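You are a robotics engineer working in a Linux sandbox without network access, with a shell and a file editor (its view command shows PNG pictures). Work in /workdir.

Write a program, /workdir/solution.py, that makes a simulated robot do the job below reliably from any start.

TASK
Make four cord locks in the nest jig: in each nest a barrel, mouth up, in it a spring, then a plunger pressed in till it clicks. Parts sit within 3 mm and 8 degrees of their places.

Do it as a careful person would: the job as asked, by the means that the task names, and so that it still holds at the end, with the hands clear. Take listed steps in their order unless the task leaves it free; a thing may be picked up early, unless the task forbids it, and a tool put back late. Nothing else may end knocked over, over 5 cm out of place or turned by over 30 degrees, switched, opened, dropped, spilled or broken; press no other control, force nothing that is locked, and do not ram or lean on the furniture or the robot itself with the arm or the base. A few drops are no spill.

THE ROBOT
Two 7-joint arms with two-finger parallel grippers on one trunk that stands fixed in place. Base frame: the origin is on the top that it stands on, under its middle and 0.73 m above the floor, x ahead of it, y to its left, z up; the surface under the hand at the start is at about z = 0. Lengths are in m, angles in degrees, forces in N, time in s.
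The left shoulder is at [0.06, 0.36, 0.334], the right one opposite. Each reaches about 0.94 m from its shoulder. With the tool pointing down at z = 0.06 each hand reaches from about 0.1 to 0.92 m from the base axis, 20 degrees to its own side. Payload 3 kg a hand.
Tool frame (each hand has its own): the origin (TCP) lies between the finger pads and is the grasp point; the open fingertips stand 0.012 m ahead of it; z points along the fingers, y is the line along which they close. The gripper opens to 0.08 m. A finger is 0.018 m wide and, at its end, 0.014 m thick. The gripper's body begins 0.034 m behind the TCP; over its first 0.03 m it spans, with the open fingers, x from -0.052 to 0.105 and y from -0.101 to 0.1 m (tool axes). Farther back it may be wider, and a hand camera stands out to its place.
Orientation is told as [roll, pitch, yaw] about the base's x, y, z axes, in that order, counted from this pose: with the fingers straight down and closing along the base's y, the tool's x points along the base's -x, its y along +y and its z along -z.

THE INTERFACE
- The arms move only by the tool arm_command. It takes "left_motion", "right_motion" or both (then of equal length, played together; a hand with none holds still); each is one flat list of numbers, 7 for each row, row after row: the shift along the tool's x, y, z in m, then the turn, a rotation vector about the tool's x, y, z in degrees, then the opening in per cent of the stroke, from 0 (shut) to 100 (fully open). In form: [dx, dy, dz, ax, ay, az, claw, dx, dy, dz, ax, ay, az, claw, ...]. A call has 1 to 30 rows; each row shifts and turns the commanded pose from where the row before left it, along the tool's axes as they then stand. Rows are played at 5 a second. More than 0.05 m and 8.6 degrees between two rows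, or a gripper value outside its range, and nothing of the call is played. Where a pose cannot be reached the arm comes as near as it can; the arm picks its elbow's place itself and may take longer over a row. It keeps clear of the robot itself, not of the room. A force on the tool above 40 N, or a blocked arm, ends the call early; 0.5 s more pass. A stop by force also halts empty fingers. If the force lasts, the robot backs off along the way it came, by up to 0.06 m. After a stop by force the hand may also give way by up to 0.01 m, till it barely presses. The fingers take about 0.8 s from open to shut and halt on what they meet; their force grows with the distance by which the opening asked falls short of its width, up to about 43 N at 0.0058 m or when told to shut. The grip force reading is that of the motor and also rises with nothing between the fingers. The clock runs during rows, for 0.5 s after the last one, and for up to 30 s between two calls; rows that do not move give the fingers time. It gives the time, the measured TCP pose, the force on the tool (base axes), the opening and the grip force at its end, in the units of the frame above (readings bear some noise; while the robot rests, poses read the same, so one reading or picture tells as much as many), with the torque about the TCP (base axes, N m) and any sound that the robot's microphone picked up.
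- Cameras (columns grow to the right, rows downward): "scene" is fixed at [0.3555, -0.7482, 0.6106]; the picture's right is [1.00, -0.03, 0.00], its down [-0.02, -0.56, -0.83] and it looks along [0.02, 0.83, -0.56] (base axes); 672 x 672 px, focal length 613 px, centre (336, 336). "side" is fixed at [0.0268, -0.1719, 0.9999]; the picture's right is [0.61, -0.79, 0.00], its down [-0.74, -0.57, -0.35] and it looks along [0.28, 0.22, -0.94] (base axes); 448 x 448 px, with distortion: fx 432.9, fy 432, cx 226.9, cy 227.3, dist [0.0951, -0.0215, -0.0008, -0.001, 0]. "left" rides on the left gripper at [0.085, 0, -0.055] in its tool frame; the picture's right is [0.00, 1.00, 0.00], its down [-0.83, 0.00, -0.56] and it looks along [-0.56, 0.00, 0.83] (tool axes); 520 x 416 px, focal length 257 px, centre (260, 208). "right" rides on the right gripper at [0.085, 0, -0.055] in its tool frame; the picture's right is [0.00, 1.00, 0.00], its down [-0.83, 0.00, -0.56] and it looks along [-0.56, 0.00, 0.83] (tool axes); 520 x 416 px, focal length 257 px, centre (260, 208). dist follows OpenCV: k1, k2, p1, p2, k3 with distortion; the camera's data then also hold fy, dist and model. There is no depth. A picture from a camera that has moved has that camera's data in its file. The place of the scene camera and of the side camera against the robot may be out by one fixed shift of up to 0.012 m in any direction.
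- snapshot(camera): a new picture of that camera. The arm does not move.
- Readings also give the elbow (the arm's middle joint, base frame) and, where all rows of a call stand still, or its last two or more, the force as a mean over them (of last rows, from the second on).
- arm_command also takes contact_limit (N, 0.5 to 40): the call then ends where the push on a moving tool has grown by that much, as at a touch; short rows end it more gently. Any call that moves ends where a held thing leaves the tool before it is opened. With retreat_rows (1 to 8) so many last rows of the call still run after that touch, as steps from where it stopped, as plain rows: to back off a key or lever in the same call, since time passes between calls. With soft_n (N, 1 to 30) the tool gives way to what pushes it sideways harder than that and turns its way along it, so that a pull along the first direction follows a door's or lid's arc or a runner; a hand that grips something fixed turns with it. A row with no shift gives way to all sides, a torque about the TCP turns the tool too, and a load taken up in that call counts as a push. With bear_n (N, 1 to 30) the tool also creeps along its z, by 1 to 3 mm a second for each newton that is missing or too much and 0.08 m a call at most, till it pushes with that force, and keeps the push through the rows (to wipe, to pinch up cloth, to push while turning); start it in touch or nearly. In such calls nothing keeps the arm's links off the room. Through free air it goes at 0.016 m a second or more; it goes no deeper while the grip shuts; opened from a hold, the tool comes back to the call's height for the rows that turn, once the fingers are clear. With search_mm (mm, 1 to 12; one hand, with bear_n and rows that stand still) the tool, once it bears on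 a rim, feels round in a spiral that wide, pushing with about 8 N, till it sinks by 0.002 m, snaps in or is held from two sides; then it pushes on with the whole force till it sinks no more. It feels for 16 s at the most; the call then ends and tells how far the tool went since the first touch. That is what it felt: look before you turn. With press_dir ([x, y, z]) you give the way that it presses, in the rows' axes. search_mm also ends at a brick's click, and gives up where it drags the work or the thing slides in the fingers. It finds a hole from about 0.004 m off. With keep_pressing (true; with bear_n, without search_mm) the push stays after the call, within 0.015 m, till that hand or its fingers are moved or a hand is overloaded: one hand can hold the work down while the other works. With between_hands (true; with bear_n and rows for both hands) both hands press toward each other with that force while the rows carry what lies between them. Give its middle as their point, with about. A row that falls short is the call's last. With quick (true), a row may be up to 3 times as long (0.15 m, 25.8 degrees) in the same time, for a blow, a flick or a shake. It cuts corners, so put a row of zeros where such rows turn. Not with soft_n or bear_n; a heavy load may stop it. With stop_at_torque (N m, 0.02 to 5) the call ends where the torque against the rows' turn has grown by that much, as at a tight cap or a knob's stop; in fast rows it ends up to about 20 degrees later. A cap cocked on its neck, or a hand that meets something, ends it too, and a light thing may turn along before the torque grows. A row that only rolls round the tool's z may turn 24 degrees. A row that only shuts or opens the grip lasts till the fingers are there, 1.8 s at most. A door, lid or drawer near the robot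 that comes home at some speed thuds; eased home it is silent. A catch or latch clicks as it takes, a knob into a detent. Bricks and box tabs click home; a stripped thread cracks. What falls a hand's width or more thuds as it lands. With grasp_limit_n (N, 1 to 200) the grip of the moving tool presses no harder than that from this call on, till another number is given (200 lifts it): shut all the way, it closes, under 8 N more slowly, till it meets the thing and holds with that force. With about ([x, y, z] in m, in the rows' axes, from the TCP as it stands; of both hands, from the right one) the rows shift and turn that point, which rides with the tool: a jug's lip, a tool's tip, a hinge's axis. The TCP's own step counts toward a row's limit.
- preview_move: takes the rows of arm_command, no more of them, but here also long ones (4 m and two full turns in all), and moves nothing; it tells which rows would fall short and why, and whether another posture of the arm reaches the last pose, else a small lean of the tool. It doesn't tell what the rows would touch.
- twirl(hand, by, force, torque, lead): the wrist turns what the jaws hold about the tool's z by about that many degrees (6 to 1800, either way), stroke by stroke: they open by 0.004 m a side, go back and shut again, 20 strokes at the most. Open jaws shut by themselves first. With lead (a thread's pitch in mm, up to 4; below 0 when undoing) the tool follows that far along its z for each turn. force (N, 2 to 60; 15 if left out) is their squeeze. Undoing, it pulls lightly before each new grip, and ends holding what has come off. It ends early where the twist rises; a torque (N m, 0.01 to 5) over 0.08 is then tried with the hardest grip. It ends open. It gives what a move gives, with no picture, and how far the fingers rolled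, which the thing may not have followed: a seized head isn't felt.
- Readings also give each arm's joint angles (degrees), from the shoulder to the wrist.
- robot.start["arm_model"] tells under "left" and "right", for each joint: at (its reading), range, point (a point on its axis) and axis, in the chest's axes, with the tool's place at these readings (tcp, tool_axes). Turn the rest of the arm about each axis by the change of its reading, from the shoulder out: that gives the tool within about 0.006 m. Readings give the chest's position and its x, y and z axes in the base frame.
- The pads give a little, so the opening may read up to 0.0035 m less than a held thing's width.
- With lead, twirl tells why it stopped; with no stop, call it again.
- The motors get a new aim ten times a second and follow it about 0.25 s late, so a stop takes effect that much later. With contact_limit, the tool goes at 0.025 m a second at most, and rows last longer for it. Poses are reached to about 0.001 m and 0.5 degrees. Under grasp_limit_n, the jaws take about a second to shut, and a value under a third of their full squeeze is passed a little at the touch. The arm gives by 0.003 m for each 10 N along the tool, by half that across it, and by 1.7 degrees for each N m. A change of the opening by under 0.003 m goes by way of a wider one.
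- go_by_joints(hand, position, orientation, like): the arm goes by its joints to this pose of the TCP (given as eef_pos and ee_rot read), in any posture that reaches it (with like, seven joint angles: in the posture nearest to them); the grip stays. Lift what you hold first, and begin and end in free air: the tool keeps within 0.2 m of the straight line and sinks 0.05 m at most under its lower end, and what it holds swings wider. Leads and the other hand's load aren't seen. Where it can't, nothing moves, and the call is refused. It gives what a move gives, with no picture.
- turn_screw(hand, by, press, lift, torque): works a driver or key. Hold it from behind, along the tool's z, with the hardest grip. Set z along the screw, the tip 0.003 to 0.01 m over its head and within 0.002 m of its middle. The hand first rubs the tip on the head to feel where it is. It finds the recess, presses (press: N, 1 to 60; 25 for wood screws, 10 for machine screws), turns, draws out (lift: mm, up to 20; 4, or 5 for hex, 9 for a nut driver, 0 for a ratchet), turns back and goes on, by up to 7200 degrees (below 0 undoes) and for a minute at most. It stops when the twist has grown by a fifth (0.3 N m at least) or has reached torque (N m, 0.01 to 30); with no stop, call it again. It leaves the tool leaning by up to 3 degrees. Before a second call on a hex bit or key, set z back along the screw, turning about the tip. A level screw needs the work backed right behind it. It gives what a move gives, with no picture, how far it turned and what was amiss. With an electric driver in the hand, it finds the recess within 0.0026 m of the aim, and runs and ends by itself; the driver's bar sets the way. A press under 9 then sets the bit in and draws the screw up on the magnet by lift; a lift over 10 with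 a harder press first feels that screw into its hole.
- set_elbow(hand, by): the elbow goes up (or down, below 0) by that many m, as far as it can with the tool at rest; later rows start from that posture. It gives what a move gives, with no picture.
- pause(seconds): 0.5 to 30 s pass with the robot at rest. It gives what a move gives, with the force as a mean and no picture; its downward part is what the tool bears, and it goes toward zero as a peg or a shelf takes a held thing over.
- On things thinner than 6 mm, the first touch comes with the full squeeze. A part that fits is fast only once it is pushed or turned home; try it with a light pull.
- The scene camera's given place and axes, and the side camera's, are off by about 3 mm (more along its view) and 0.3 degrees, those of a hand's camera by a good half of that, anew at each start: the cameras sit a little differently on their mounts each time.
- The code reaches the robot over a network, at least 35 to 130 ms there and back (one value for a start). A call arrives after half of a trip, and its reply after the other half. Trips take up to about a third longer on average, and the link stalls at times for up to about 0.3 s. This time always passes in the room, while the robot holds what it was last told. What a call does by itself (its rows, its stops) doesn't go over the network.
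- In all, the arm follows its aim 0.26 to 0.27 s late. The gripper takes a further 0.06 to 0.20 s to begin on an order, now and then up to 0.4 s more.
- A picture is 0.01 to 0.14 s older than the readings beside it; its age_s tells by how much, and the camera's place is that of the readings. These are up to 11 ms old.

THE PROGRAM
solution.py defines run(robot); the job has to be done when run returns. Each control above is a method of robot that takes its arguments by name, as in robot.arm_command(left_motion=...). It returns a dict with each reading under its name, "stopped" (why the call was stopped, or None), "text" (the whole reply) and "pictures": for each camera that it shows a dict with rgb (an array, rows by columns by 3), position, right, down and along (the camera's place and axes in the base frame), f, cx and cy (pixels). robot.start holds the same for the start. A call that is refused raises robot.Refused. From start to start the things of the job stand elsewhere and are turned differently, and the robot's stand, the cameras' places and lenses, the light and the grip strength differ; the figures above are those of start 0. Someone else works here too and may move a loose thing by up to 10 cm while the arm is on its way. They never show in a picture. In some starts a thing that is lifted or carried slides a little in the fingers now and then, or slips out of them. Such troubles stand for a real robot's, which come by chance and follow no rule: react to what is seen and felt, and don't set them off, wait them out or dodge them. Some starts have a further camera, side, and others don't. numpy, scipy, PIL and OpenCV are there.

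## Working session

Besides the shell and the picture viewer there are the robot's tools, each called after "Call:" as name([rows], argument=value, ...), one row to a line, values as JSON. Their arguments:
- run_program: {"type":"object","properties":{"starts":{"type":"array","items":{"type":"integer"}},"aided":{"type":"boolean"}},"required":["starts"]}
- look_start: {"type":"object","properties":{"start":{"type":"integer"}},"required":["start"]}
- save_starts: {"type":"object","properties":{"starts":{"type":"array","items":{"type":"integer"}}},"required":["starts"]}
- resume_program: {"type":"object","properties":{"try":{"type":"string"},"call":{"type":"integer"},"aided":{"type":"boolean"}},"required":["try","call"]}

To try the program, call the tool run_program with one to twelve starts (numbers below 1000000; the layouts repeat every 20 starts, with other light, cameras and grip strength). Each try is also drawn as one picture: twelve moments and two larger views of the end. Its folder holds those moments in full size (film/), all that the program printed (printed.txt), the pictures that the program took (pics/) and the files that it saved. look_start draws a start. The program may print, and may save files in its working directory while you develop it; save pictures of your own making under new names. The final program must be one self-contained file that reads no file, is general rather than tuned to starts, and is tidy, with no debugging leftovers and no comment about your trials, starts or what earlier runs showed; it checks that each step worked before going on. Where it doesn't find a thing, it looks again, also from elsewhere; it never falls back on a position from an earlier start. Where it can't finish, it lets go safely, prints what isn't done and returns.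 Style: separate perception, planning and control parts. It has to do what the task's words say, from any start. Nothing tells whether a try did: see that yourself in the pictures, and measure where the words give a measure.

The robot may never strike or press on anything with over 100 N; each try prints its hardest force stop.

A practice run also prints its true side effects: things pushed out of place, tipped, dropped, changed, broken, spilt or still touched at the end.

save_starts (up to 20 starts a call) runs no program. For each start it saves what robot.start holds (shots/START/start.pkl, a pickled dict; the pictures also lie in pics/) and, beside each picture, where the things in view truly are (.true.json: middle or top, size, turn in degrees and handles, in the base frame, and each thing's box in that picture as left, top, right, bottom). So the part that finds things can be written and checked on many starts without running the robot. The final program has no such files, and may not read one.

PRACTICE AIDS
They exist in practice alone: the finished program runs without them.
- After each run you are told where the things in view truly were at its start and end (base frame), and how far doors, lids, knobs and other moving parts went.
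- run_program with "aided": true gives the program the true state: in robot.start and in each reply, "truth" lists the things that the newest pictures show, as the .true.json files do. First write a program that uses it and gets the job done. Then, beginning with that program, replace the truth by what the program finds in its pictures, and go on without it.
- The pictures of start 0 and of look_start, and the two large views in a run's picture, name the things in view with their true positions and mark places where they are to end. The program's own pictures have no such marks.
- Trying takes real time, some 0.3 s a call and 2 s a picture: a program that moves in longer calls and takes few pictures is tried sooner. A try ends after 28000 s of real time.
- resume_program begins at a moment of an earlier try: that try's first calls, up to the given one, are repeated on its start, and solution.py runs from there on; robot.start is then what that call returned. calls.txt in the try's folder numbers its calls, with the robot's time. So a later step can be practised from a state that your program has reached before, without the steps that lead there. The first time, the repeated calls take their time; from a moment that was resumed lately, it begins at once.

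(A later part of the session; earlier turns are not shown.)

```bash
cd /workdir && cat src/00_head.py src/10_view.py src/11_jig.py
```

```text
"""Assembles four cord locks (barrel, spring, plunger) in the nest jig.

The file has four parts: geometry, perception, planning and control.
Lengths are in m and forces in N. Angles are in degrees, except for joint angles (radians).
"""
import itertools
from dataclasses import dataclass, field, replace
from functools import cache, cached_property

import cv2
import numpy as np
from scipy import ndimage
from scipy.optimize import least_squares
from scipy.spatial.transform import Rotation

# ======================================================================================
# Geometry
# ======================================================================================

UP = np.array([0.0, 0.0, 1.0])
TOOL_DOWN = np.diag([-1.0, 1.0, -1.0])
STROKE = 0.08
FINGER_TIP = 0.012
FINGER_HALF_WIDTH = 0.009


def unit(v):
    return v / np.linalg.norm(v, axis=-1, keepdims=True)


def angle_between(a, b):
    return np.degrees(np.arccos(np.clip(np.dot(a, b), -1.0, 1.0)))


def apart(a, b):
    """Horizontal distance between two points."""
    return np.hypot(a[0] - b[0], a[1] - b[1])


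@dataclass(frozen=True, eq=False)
class Pose:
    """A frame: its origin p, and its axes as the columns of R."""
    p: np.ndarray
    R: np.ndarray

    @staticmethod
    def from_reading(position, roll_pitch_yaw):
        turn = Rotation.from_euler("xyz", roll_pitch_yaw, degrees=True).as_matrix()
        return Pose(np.array(position, float), turn @ TOOL_DOWN)

    @staticmethod
    def leaning(position, yaw, lean):
        """A tool pose with level jaws; a positive lean raises the camera's side."""
        return Pose.from_reading(position, [0.0, lean, yaw])

    def roll_pitch_yaw(self):
        return Rotation.from_matrix(self.R @ TOOL_DOWN).as_euler("xyz", degrees=True)

    def outward(self, points):
        return np.asarray(points) @ self.R.T + self.p

    def inward(self, points):
        return (np.asarray(points) - self.p) @ self.R

    def shifted(self, by):
        return Pose(self.p + by, self.R)


def circle(count):
    angles = np.arange(count) * 2 * np.pi / count
    return np.column_stack([np.cos(angles), np.sin(angles), 0 * angles])


def direction(tilt, heading):
    tilt, heading = np.radians([tilt, heading])
    return np.array([np.sin(tilt) * np.cos(heading), np.sin(tilt) * np.sin(heading), np.cos(tilt)])


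def box_corners(xs, ys, zs):
    return np.array(list(itertools.product(xs, ys, zs)))


def finger_hulls(opening):
    """Corners of the convex pieces of both fingers, in the tool frame."""
    # Cross sections from the tip back: z, half width, inner face and outer face.
    sections = [(FINGER_TIP, 0.009, 0.0, 0.0142), (-0.007, 0.009, 0.0, 0.0155),
                (-0.024, 0.0105, 0.004, 0.0265), (-0.036, 0.0105, 0.004, 0.0265)]
    cuts = [box_corners((-w, w), (inner, outer), (z,)) + [0, opening / 2, 0]
            for z, w, inner, outer in sections]
    return [np.vstack(pair) * [1, side, 1] for pair in zip(cuts, cuts[1:]) for side in (1, -1)]


# ======================================================================================
# Perception
# ======================================================================================

BENCH_X, BENCH_Y = (-0.05, 0.75), (-0.62, 0.58)
CELL = 0.002
GRID_SHAPE = tuple(round((b - a) / CELL) for a, b in (BENCH_X, BENCH_Y))


def bench_grid(z, cell=CELL):
    """Points of a level grid over the bench: rows run along x, columns along y."""
    xs, ys = (np.arange(round((b - a) / cell)) * cell + a for a, b in (BENCH_X, BENCH_Y))
    return np.stack(np.broadcast_arrays(xs[:, None], ys, z), -1).astype(np.float32)


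def cells_of(points):
    """The points' indices in an array over the bench's grid."""
    cells = np.round((np.asarray(points)[..., :2] - [BENCH_X[0], BENCH_Y[0]]) / CELL).astype(int)
    return tuple(np.clip(cells[..., k], 0, GRID_SHAPE[k] - 1) for k in (0, 1))


def footprint(corners):
    """The cells of the bench's grid under a convex thing."""
    cells = (corners[:, 1::-1] - [BENCH_Y[0], BENCH_X[0]]) / CELL
    outline = cv2.convexHull(np.int32(cells * 16))
    return cv2.fillConvexPoly(np.zeros(GRID_SHAPE, np.uint8), outline, 1, shift=4) > 0


def disc(radius):
    size = 2 * int(round(radius)) + 1
    return cv2.getStructuringElement(cv2.MORPH_ELLIPSE, (size, size))


def blur(image, sigma):
    return cv2.GaussianBlur(image.astype(np.float32), (0, 0), sigma)


def distance_to(mask):
    return cv2.distanceTransform(np.uint8(~mask), cv2.DIST_L2, 5).clip(0, 1e4)


def sample(image, pixels):
    """Values of an image at a two-dimensional array of (column, row) pairs; 0 outside it."""
    return cv2.remap(np.ascontiguousarray(image, np.float32), np.float32(pixels), None,
                     cv2.INTER_LINEAR)


@dataclass
class Camera:
    """What is learnt about a hand's camera.

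    The rows of error are the offset of the arm's readings (base axes), and the shift and the
    turn of the camera on its mount (camera axes).
    """
    error: np.ndarray = field(default_factory=lambda: np.zeros((3, 3)))
    bench_hue: np.ndarray = field(default_factory=lambda: np.zeros(2))
    bench_grey: float = 160.0


@dataclass(frozen=True, eq=False)
class View:
    """A picture of a hand's camera, with the tool's state and the low things known to be there."""
    picture: dict
    camera: Camera
    reading: Pose
    opening: float
    low_things: tuple = ()

    @property
    def tool(self):
        return self.reading.shifted(self.camera.error[0])

    @cached_property
    def stated(self):
        axes = np.column_stack([self.picture[name] for name in ("right", "down", "along")])
        return Pose(np.array(self.picture["position"]), axes)

    @property
    def eye(self):
        offset, shift, turn = self.camera.error
        return Pose(self.stated.outward(shift) + offset, self.stated.R @ cv2.Rodrigues(turn)[0])

    @property
    def focal(self):
        return self.picture["f"]

    @cached_property
    def middle(self):
        return np.array([self.picture["cx"], self.picture["cy"]]) - 0.5

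    def project(self, points):
        local = self.eye.inward(points)
        pixels = local[..., :2] * (self.focal / np.maximum(local[..., 2:], 1e-3)) + self.middle
        return np.clip(pixels, -5000, 5000)

    def on_level(self, pixels, z):
        """The points at height z that show at these pixels."""
        eye, flat = self.eye, (pixels - self.middle) / self.focal
        rays = np.column_stack([flat, np.ones(len(flat))]) @ eye.R.T
        return eye.p + rays * (z - eye.p[2]) / np.minimum(rays[:, 2:], -1e-3)

    def pixel_size(self, point):
        return np.linalg.norm(point - self.stated.p) / self.focal

    def span(self, width):
        """About how many pixels a width on the bench spans; always an odd number."""
        return int(width * self.focal / (self.stated.p[2] - 0.015)) | 1

    def stencil(self, hulls, grow=0):
        """The pixels covered by convex things, each given by its corners."""
        mask = np.zeros(self.picture["rgb"].shape[:2], np.uint8)
        for corners in hulls:
            if self.eye.inward(corners)[:, 2].max() > 0.02:
                outline = cv2.convexHull(self.project(corners).round().astype(np.int32))
                cv2.fillConvexPoly(mask, outline, 1)
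        return cv2.dilate(mask, disc(grow)) > 0

    def look_up(self, image, points, mask=None):
        """Values of an image at a two-dimensional array of points; NaN where they are not seen."""
        pixels = self.project(points)
        values = sample(image, pixels)
        values[sample(self.clear if mask is None else mask, pixels) < 0.99] = np.nan
        return values

    @cached_property
    def clear(self):
        """Where the own fingers do not block the picture."""
        fingers = [self.tool.outward(hull) for hull in finger_hulls(self.opening)]
        return ~self.stencil(fingers, grow=3 if self.camera.error.any() else 9)

    @cached_property
    def bare(self):
        """Where the bench's own colour shows, lit or in shade, which is a little warmer."""
        shade = np.clip(np.log(self.camera.bench_grey / (self.grey + 1)), -0.2, 0.6)
        coldness, level = blur(self.coldness + 0.11 * shade, 0.8), 0.0
        plain = (coldness > -0.14) & (self.hue[..., 1] < 0.15)
        for _ in range(4):
            bare = plain & (coldness < level + 0.05)
            share, total = (cv2.blur(np.float32(x), (71, 71)) for x in (bare, bare * coldness))
            level = np.maximum(total, 0) / (share + 0.1)
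        return cv2.morphologyEx(np.uint8(bare), cv2.MORPH_OPEN, disc(2)) > 0

    def large_things(self, fringe=0.0):
        """Where things much wider than any part show, less a fringe of that width."""
        cores = distance_to(self.bare | self.stencil(self.low_things)) > self.span(0.03)
        return distance_to(cores) <= self.span(0.03 - fringe) + 1

    @cached_property
    def unobstructed(self):
        """Where a part could show; it may stand in front of a large thing's fringe."""
        return self.clear & ~self.large_things(fringe=0.018)

    @property
    def grey(self):
        return blur(self.picture["rgb"], 0.5).mean(2)

    @cached_property
    def raw_hue(self):
        """Log ratios of blue to green and of red to green, which shade hardly changes."""
        red, green, blue = cv2.split(np.log(blur(self.picture["rgb"], 0.8) + 4))
        return cv2.merge([blue - green, red - green])

    @property
    def hue(self):
        return self.raw_hue - np.float32(self.camera.bench_hue)

    @property
    def coldness(self):
        """How much nearer to grey than the bench each pixel is; wood and the tray lie below 0."""
        return self.hue @ np.float32([1, -0.5])

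    @property
    def tone(self):
        """Log brightness, lowered where the colour is neutral: black plastic has a sheen."""
        red = blur(self.picture["rgb"][..., 0], 0.6)
        return np.log(red + 4) - 2 * np.clip(self.hue[..., 0], 0, 0.2)

    def hollows(self, image, width):
        """How far an image lies below its surroundings, in spots narrower than width."""
        window = np.ones((self.span(width),) * 2)
        return cv2.morphologyEx(cv2.medianBlur(image, 5), cv2.MORPH_CLOSE, window) - image

    @cached_property
    def darkness(self):
        return self.hollows(self.tone, 0.046)

    @property
    def plastic(self):
        """Evidence of black plastic, from -1 to 1."""
        return np.clip((self.darkness - 0.8) / 0.35, -1, 1)

    @property
    def bore(self):
        """Evidence of a barrel's bore, from -1 to 1."""
        return np.clip((self.darkness - 1.9) / 0.5, -1, 1)

    @cached_property
    def wire(self):
        """Evidence of bright steel wire, from -1 to 1."""
        cold = self.hollows(-self.coldness, 0.02)
        dim = self.hollows(np.log(blur(self.picture["rgb"][..., 2], 1.0) + 4), 0.03)
        return np.clip(np.minimum((cold - 0.085) / 0.06, (0.5 - dim) / 0.15), -1, 1)


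def median_of_views(layers, least=1):
    """The median over views, leaving out NaN; 0 where fewer than least views see a point."""
    layers = np.stack(layers, -1)
    layers.sort(-1)
    count = np.isfinite(layers).sum(-1)
    lower, upper = (np.take_along_axis(layers, index[..., None], -1)[..., 0]
                    for index in (np.maximum(count - 1, 0) // 2, count // 2))
    return np.where(count >= least, (lower + upper) / 2, np.float32(0))


def learn_bench_colour(camera, views):
    """Takes the prevailing colour of the ground in front of the robot for the bench's."""
    ground = bench_grid(0.0, 0.01)
    ground = ground[None, (np.abs(ground[..., 0] - 0.24) < 0.16) & (np.abs(ground[..., 1]) < 0.3)]
    colours = [view.look_up(np.dstack([view.raw_hue, view.grey]), ground)[0]
               for view in views if view.camera is camera]
    *camera.bench_hue, camera.bench_grey = np.nanmedian(np.vstack(colours), 0)


def views_of(spot, views, most=5):
    """The nearest views that show a spot."""
    around = spot + 0.012 * circle(8)[None]
    showing = [view for view in views if sample(view.unobstructed, view.project(around)).mean() > 0.7]
    return sorted(showing, key=lambda view: view.pixel_size(spot))[:most]


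# ---- The jig, and the cameras' mounting errors ----------------------------------------

JIG_TOP, JIG_FLANGE_TOP, NEST_FLOOR = 0.017, 0.011, 0.008
JIG_HALF_WIDTH, JIG_HALF_LENGTH, JIG_FLANGE_END = 0.029, 0.0925, 0.117
NEST_RADIUS = 0.0133
NEST_OFFSETS = 0.045 * (np.arange(4) - 1.5)


@dataclass(frozen=True)
class Jig:
    x: float
    y: float
    yaw: float

    @property
    def frame(self):
        turn = Rotation.from_euler("z", self.yaw, degrees=True).as_matrix()
        return Pose(np.array([self.x, self.y, 0.0]), turn)

    def nests(self, z=JIG_TOP):
        return self.frame.outward([[0, offset, z] for offset in NEST_OFFSETS])

    def hulls(self):
        sides = (-JIG_HALF_WIDTH, JIG_HALF_WIDTH)
        return [self.frame.outward(box_corners(sides, (-end, end), (0, top)))
                for end, top in ((JIG_FLANGE_END, JIG_FLANGE_TOP), (JIG_HALF_LENGTH, JIG_TOP))]


def find_jig(views):
    """The grey block with four pits in a row, to within a few mm; None if there is none."""
    cell = 0.003
    grid = bench_grid(JIG_TOP, cell)
    steel = median_of_views([v.look_up(np.clip(v.hue[..., 0] / 0.15, 0, 1), grid) for v in views], 2)
    light = median_of_views([v.look_up(np.log(v.grey + 4), grid) for v in views])
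    pits = np.clip(cv2.morphologyEx(light, cv2.MORPH_CLOSE, disc(0.018 / cell)) - light, 0, 0.3) / 0.3
    reach = np.arange(-42, 43) * cell
    around = np.stack(np.broadcast_arrays(reach[:, None], reach, 0), -1)

    def contrast(image, inside, outside):
        return cv2.filter2D(image, -1, np.float32(inside / inside.sum() - outside / outside.sum()))

    best, jig = 0.2, None
    for yaw in range(-90, 90, 3):
        across, along, _ = np.abs(Jig(0, 0, yaw).frame.inward(around)).transpose(2, 0, 1)
        off_nest = np.hypot(across, np.abs(along[..., None] - NEST_OFFSETS).min(-1)) - NEST_RADIUS
        off_block = np.maximum(across - JIG_HALF_WIDTH, along - JIG_FLANGE_END)
        score = (np.maximum(contrast(steel, off_block < 0, np.abs(off_block - 0.006) < 0.005), 0)
                 * contrast(pits, off_nest < 0, (off_nest > 0) & (off_block < -0.005)))
        if score.max() > best:
            best = score.max()
            jig = Jig(*grid[np.unravel_index(score.argmax(), score.shape)][:2].tolist(), yaw)
    return jig


def peak_places(profiles):
    """The place of each profile's maximum, to a fraction of a sample."""
    picks = np.clip(profiles.argmax(1), 1, profiles.shape[1] - 2)
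    before, at, after = (profiles[np.arange(len(picks)), picks + d] for d in (-1, 0, 1))
    bend = np.minimum(before - 2 * at + after, -1e-9)
    return picks + np.clip(0.5 * (before - after) / bend, -1, 1)


def rim_pixels(view, centre, radius, window):
    """Pixels on the edge of a level, round hole that is darker than its rim."""
    step, spokes = 0.0002, circle(40)
    radii = radius + np.arange(-window, window, step)
    profiles = view.look_up(view.grey, centre + spokes[:, None] * radii[:, None])
    slopes = ndimage.gaussian_filter1d(np.nan_to_num(profiles), 0.5 * view.pixel_size(centre) / step,
                                       axis=1, order=1)
    found = radii[0] + step * peak_places(slopes)
    return view.project(centre + spokes * found[:, None])[np.isfinite(profiles).all(1)]


def calibrate(views, jig):
    """Fits the cameras' errors and the jig's place to the nests' rims in close views.

    Returns the jig and the median misfit in pixels.
    """
    cameras = list({id(view.camera): view.camera for view in views}.values())
    usual = np.tile(np.repeat([0.001, 0.0002, 0.002, np.radians(0.2)], [2, 1, 3, 3]), len(cameras))

    def misfits(values):
        for camera, error in zip(cameras, values[3:].reshape(-1, 3, 3)):
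            camera.error = error.copy()
        nests = Jig(*values[:3]).nests()
        errors = [np.tile(0.1 * values[3:] / usual, 50)]
        for view, pixels in zip(views, rims):
            off = np.linalg.norm(view.on_level(pixels, JIG_TOP)[:, None] - nests, axis=2).min(1)
            errors.append((off - NEST_RADIUS) / view.pixel_size(jig.frame.p))
        return np.concatenate(errors)

    best = np.r_[jig.x, jig.y, jig.yaw, np.ravel([camera.error for camera in cameras])]
    for window in (0.007, 0.004, 0.002):
        rims = [np.vstack([rim_pixels(view, nest, NEST_RADIUS, window) for nest in jig.nests()])
                for view in views]
        best = least_squares(misfits, best, loss="cauchy", f_scale=150 * window,
                             x_scale=np.r_[0.001, 0.001, 1.0, usual]).x
        jig = Jig(*best[:3])
        left = np.median(np.abs(misfits(best)))
    return jig, left
```

```bash
cd /workdir && cat src/12_parts.py src/13_scene.py src/14_close.py
```

```text
# ---- The parts ------------------------------------------------------------------------

@dataclass(frozen=True)
class Shape:
    """A solid of revolution made of convex pieces, each a list of (radius, height) circles."""
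    name: str
    pieces: tuple

    @cached_property
    def height(self):
        return self.pieces[-1][-1][1]

    @cached_property
    def radius(self):
        return max(radius for piece in self.pieces for radius, _ in piece)

    @cached_property
    def hulls(self):
        return [np.vstack([radius * RING + (height - self.height / 2) * UP
                           for radius, height in piece]) for piece in self.pieces]


RING = circle(20)
BARREL = Shape("barrel", (((0.0083, 0), (0.011, 0.0035), (0.0127, 0.009), (0.0127, 0.0125),
                           (0.0103, 0.019), (0.008, 0.023)),))
SPRING = Shape("spring", (((0.005, 0), (0.005, 0.014)),))
PLUNGER = Shape("plunger", (((0.0047, 0), (0.0057, 0.0015), (0.0057, 0.012)),
                            ((0.0088, 0.012), (0.0088, 0.018), (0.008, 0.019))))
THUMB_NUT = Shape("thumb nut", (((0.015, 0), (0.015, 0.015)),))
BORE_RADIUS = 0.007


@dataclass(frozen=True, eq=False)
class Part:
    """A part's place. Its axis points from foot to head; score and quality rate the match."""
    shape: Shape
    centre: np.ndarray
    axis: np.ndarray
    score: float = 0.0
    quality: float = 0.0

    @staticmethod
    def standing(shape, foot):
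        return Part(shape, foot + shape.height / 2 * UP, UP)

    @cached_property
    def frame(self):
        side = unit(np.cross(self.axis, UP if abs(self.axis[2]) < 0.9 else [1.0, 0, 0]))
        return Pose(self.centre, np.column_stack([side, np.cross(self.axis, side), self.axis]))

    @cached_property
    def hulls(self):
        return [self.frame.outward(hull) for hull in self.shape.hulls]

    @property
    def points(self):
        return np.vstack(self.hulls)

    @property
    def tilt(self):
        return angle_between(self.axis, UP)

    @property
    def convincing(self):
        return self.quality > (0.2 if self.shape is SPRING else 0.5)

    def at(self, height):
        """The point of the axis at a height above the part's foot."""
        return self.centre + (height - self.shape.height / 2) * self.axis

    def seen_from(self, pose):
        return replace(self, centre=pose.inward(self.centre), axis=self.axis @ pose.R)

    def carried_by(self, pose):
        return replace(self, centre=pose.outward(self.centre), axis=pose.R @ self.axis)

    def faces(self, eye):
        """The outlines that show from a point, as sets of corners, the farthest first."""
        ahead = (eye - self.centre) @ self.axis > 0
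        if self.shape is BARREL:
            mouth = self.frame.outward(BORE_RADIUS * RING + BARREL.height / 2 * UP)
            return self.hulls + ([mouth] if (eye - mouth[0]) @ self.axis > 0 else [])
        return [face for hull in self.hulls[::1 if ahead else -1]
                for face in (hull, hull[-len(RING):] if ahead else hull[:len(RING)])]


RESTING_AXES = [UP, -UP] + [direction(90, heading) for heading in range(0, 360, 45)]
SPRING_AXES = [UP] + RESTING_AXES[2:6]
EDGE_WORTH = 0.002
SLANTED_AXES = [direction(tilt, heading) for tilt in (30, 60, 135) for heading in range(20, 360, 45)]


def edge_directions(image, faint):
    """Vectors at twice each edge's angle, about 1 long where its slope is well above faint."""
    down, right = np.gradient(image)
    energy = right ** 2 + down ** 2
    scale = (energy + blur(energy, 2.0)) / 2 + faint ** 2
    return (right ** 2 - down ** 2) / scale, 2 * right * down / scale


class Patch:
    """The evidence in one view round one spot, against which outlines are matched."""

    def __init__(self, view, spot, usable, nests=()):
        self.view, self.eye = view, view.eye
        self.pixel = float(self.eye.inward(spot)[2] / view.focal)
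        half = int(0.036 / self.pixel)
        self.corner = view.project(spot).round() - half
        steps = np.arange(2 * half + 1)
        self.pixels = np.dstack(np.meshgrid(steps, steps)) + self.corner
        self.usable = sample(usable, self.pixels)
        self.in_nest = sample(view.stencil([nest + NEST_RADIUS * RING for nest in nests]), self.pixels)

    def cut(self, image):
        return sample(image, self.pixels) * self.usable

    @cached_property
    def plastic(self):
        """A nest is dark by itself, so darkness tells little there."""
        return np.minimum(self.cut(self.view.plastic), 1 - 0.8 * self.in_nest)

    @cached_property
    def edges(self):
        off_rims = 1 - cv2.morphologyEx(self.in_nest, cv2.MORPH_GRADIENT, disc(2))
        light = blur(np.log(sample(self.view.grey, self.pixels) + 10), 0.7)
        weight = cv2.erode(self.usable, disc(1)) * off_rims * (EDGE_WORTH / self.pixel)
        return [layer * weight for layer in edge_directions(light, 0.025)]

    @cached_property
    def bore(self):
        return self.cut(self.view.bore)

    @cached_property
    def wire(self):
        return self.cut(self.view.wire)

    def covers(self, faces, centre):
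        """The share of each pixel that each face covers, with the centre's picture in the middle."""
        fine, middle = 4, self.view.project(centre)
        outlines = [self.view.project(face) - middle for face in faces]
        half = int(np.abs(np.vstack(outlines)).max()) + 3
        for outline in outlines:
            canvas = np.zeros(((2 * half + 1) * fine,) * 2, np.uint8)
            corners = np.round(((outline + half + 0.5) * fine - 0.5) * 16).astype(np.int32)
            cv2.fillConvexPoly(canvas, cv2.convexHull(corners), 255, shift=4)
            yield cv2.resize(canvas, (2 * half + 1,) * 2, interpolation=cv2.INTER_AREA) / np.float32(255)

    def scores(self, part):
        """The evidence (m2) that a part covers, for each pixel as its centre; and its seen area."""
        covers = list(self.covers(part.faces(self.eye.p), part.centre))
        outline = np.max(covers, 0)
        if part.shape is SPRING:
            terms = [(self.wire, outline)]
        else:
            drawing = np.zeros_like(outline)
            for shade, cover in zip((1, 2, -1, 1), covers):
                drawing += cover * (shade - drawing)
            terms = [(self.plastic, outline), *zip(self.edges, edge_directions(drawing, 0.3))]
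            terms += [(self.bore, mouth) for mouth in covers[1:] if part.shape is BARREL]
        scores = sum(cv2.filter2D(evidence, -1, template, borderType=cv2.BORDER_CONSTANT)
                     for evidence, template in terms)
        middle = self.view.project(part.centre) - self.corner
        seen = (cv2.getRectSubPix(self.usable, outline.shape, middle.tolist()) * outline).sum()
        return scores * self.pixel ** 2, seen * self.pixel ** 2


class Matcher:
    """Fits parts to what several views show round one spot."""
    LATTICE = box_corners(*[np.linspace(-1, 1, 7)] * 3)

    def __init__(self, views, spot, ground=None, others=()):
        ignore = [hull for other in others for hull in other.hulls]
        self.spot, self.ground = spot, ground
        nests = ground.jig.nests() if ground else ()
        self.patches = [Patch(view, spot, view.unobstructed & ~view.stencil(ignore, grow=2), nests)
                        for view in views]
        self.weights = np.array([1 / patch.pixel for patch in self.patches])
        self.weights /= self.weights.sum()

    def place(self, part, reach):
        """Shifts a part, by about reach at most, to where it matches best and rests on the ground."""
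        maps, areas = zip(*(patch.scores(part) for patch in self.patches))
        centre, limits = part.centre, (-1, 1)
        for zoom in (1, 4, 16):
            if self.ground and zoom < 16:
                limits = self.ground.resting_heights(replace(part, centre=centre))
            trials = np.r_[centre[:2], np.clip(centre[2], *limits)] + self.LATTICE * reach / zoom
            trials[:, 2] = np.clip(trials[:, 2], *limits)
            scores = self.weights @ [
                cv2.remap(scores, np.float32(patch.view.project(trials[None]) - patch.corner), None,
                          cv2.INTER_LANCZOS4)[0] for patch, scores in zip(self.patches, maps)]
            centre = trials[scores.argmax()]
        area = max(self.weights @ areas, part.shape.radius ** 2)
        return Part(part.shape, centre, part.axis, scores.max(), scores.max() / area)

    def best(self, shapes, axes, centre=None, reach=0.006):
        centre = self.spot if centre is None else centre
        return max((self.place(Part(shape, centre, axis), reach) for shape in shapes for axis in axes),
                   key=lambda part: part.score)

    def refine(self, part):
        """Turns and shifts a part to the nearest best match."""
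        part = self.place(part, 0.002)
        for step in np.radians([16, 10, 6, 3]):
            axes = unit(part.axis + step * circle(5) @ part.frame.R.T)
            part = max(part, self.best([part.shape], axes, part.centre, 0.002), key=lambda p: p.score)
        return part


# ---- What else stands on the bench ----------------------------------------------------

FLAT_TOP, TRAY_FLOOR, TRAY_RIM_WIDTH, HOLDER_HOLE_FLOOR = 0.011, 0.004, 0.009, 0.006
TALLEST = 0.28


def find_flats(views):
    """The corners of the red tray and of the wooden holder, by name."""
    grid = bench_grid(FLAT_TOP - 0.003)
    blue, red = median_of_views([view.look_up(view.hue, grid) for view in views], 2).transpose(2, 0, 1)
    flats = {}
    for name, mask in (("tray", red > 0.4), ("holder", (red > 0.1) & (blue < -0.11))):
        labels, count = ndimage.label(cv2.morphologyEx(np.uint8(mask), cv2.MORPH_OPEN, disc(3)))
        for label in range(1, count + 1):
            box = cv2.minAreaRect(grid[labels == label][:, :2].copy())
            if 0.07 < min(box[1]) < 0.125 and 0.13 < max(box[1]) < 0.185:
                flats[name] = np.array([[*xy, z] for xy in cv2.boxPoints(box) for z in (0, FLAT_TOP)])
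    return flats


class Ground:
    """The surfaces on which parts rest: the bench, the jig, the tray and the holder."""

    def __init__(self, jig, flats):
        self.jig, self.flats = jig, flats
        flanges, block = (footprint(hull) for hull in jig.hulls())
        self.heights = np.zeros(block.shape, np.float32)
        for corners in flats.values():
            self.heights[footprint(corners)] = FLAT_TOP
        if "tray" in flats:
            floor = cv2.erode(np.uint8(footprint(flats["tray"])), disc(TRAY_RIM_WIDTH / CELL))
            self.heights[floor > 0] = TRAY_FLOOR
        self.heights[flanges], self.heights[block] = JIG_FLANGE_TOP, JIG_TOP
        for nest in jig.nests():
            self.heights[footprint(nest + (NEST_RADIUS - CELL) * RING)] = NEST_FLOOR
        hollowed = np.where(flanges & ~block, np.float32(0.003), self.heights)
        if "holder" in flats:
            hollowed[footprint(flats["holder"])] = HOLDER_HOLE_FLOOR
        self.bounds = cv2.erode(hollowed, disc(3)), cv2.dilate(self.heights, disc(1))

    @property
    def hulls(self):
        return (*self.jig.hulls(), *self.flats.values())

    def resting_heights(self, part):
        """The lowest and the highest that a part's centre can be when it rests where it is."""
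        points = part.points
        cells = cells_of(points)
        return [part.centre[2] + (bound[cells] - points[:, 2]).max() for bound in self.bounds]


def likely_spots(views, images, levels, size, least):
    """Spots of about that size where most views agree on the evidence, the likeliest first."""
    grids = np.array([bench_grid(z, size / 2) for z in levels])
    votes = np.array([blur(median_of_views([view.look_up(image, grid, view.unobstructed)
                                            for view, image in zip(views, images)], 2), 1.3)
                      for grid in grids])
    top = votes.max(0)
    peaks = (votes == cv2.dilate(top, disc(4))) & (votes > least)
    return grids[peaks][np.argsort(-votes[peaks])][:30].astype(float)


def find_parts(views, ground, placed):
    """The loose parts, and the thumb nuts that look like them."""
    found = []

    def consider(spot, shapes, axes):
        others, showing = placed + found, views_of(spot, views)
        if len(showing) < 2 or any(np.linalg.norm(spot - p.centre) < p.shape.radius for p in others):
            return
        matcher = Matcher(showing, spot, ground, others)
        part = max((matcher.best([shape], [UP] if shape is THUMB_NUT else axes) for shape in shapes),
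                   key=lambda p: p.score)
        if part.convincing:
            found.append(part)

    def without(view, image, hulls):
        return np.where(view.stencil(hulls, grow=2), np.float32(-0.2), image)

    hulls = [hull for part in placed for hull in part.hulls]
    images = [without(view, view.plastic, hulls) for view in views]
    for spot in likely_spots(views, images, (0.011, 0.02, 0.03, 0.04), 0.006, 0.1):
        consider(spot, (BARREL, PLUNGER, THUMB_NUT), RESTING_AXES)
    hulls += [hull for part in found for hull in part.hulls]
    images = [without(view, view.wire, hulls) for view in views]
    for spot in likely_spots(views, images, (0.007, 0.014, 0.021), 0.004, 0.1):
        consider(spot, (SPRING,), SPRING_AXES)
    return found


def carve_heights(views, parts):
    """An upper bound on the height of the clutter, for each cell of the bench's grid.

    A point is free where views see the bench, or a known low thing, through it.
    """
    hulls = [hull for part in parts for hull in part.hulls]
    masks = []
    for view in views:
        unknown = ~(view.bare | view.stencil([*view.low_things, *hulls], grow=3))
        masks.append(np.dstack([view.bare, unknown, unknown & ~view.large_things()]))
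    heights, standing = 0.0, True
    for z in np.arange(0.01, TALLEST, 0.01):
        grid = bench_grid(z, 2 * CELL) + np.float32([CELL / 2, CELL / 2, 0])
        looks = np.array([view.look_up(mask, grid) for view, mask in zip(views, masks)])
        seen = np.isfinite(looks[..., 0]).sum(0)
        bare, unknown, narrow = (looks > [0.8, 0.2, 0.2]).sum(0).transpose(2, 0, 1)
        standing &= unknown >= 0.8 * seen
        if z < 0.12:
            # Shiny things mirror the bench in their sides and show only their tops.
            standing |= (narrow >= 3) & (bare <= 0.2 * unknown) & (unknown >= 0.5 * seen)
        heights = np.where(standing, z + 0.005, heights)
    # Lone spikes are noise; notches in a tall thing are places where one sees under an overhang.
    heights = ndimage.grey_opening(np.float32(heights), 2)
    bridged = ndimage.grey_closing(heights, (15, 3))
    return np.where(bridged > 0.12, bridged, heights).repeat(2, 0).repeat(2, 1)


# ---- Close looks ----------------------------------------------------------------------

@dataclass
class Scene:
    """All that is known of the bench; locks lists, for each nest, the parts fitted in it."""
    ground: Ground
    clutter: np.ndarray
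    loose: list
    locks: list

    def parts(self, but=None):
        return [part for part in self.loose + sum(self.locks, []) if part is not but]


def identify(views, guess, scene):
    """The kind, place and attitude of the part that close views show near a guess."""
    matcher = Matcher(views, guess.centre, scene.ground, scene.parts(but=guess))
    if guess.shape is SPRING:
        rests = [matcher.best([SPRING], [axis]) for axis in SPRING_AXES]
    else:
        rests = [matcher.best([BARREL, PLUNGER], [axis]) for axis in RESTING_AXES]
        rests.append(matcher.best([THUMB_NUT], [UP]))
    rest = matcher.place(max(rests, key=lambda part: part.score), 0.002)
    if abs(rest.axis[2]) < 0.5:
        return matcher.refine(rest)
    free = matcher.refine(matcher.best([rest.shape], [rest.axis] + SLANTED_AXES, rest.centre, 0.004))
    print('identify', rest.shape.name, rest.centre, round(rest.tilt), round(rest.quality, 2), 'free', round(free.tilt), round(free.score / rest.score, 2), np.round([r.score / rest.score for r in rests], 2))
    return free if free.score > 1.1 * rest.score and angle_between(free.axis, rest.axis) > 18 else rest


def relocate(views, part, scene):
    return Matcher(views, part.centre, scene.ground, scene.parts(but=part)).place(part, 0.005)
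```

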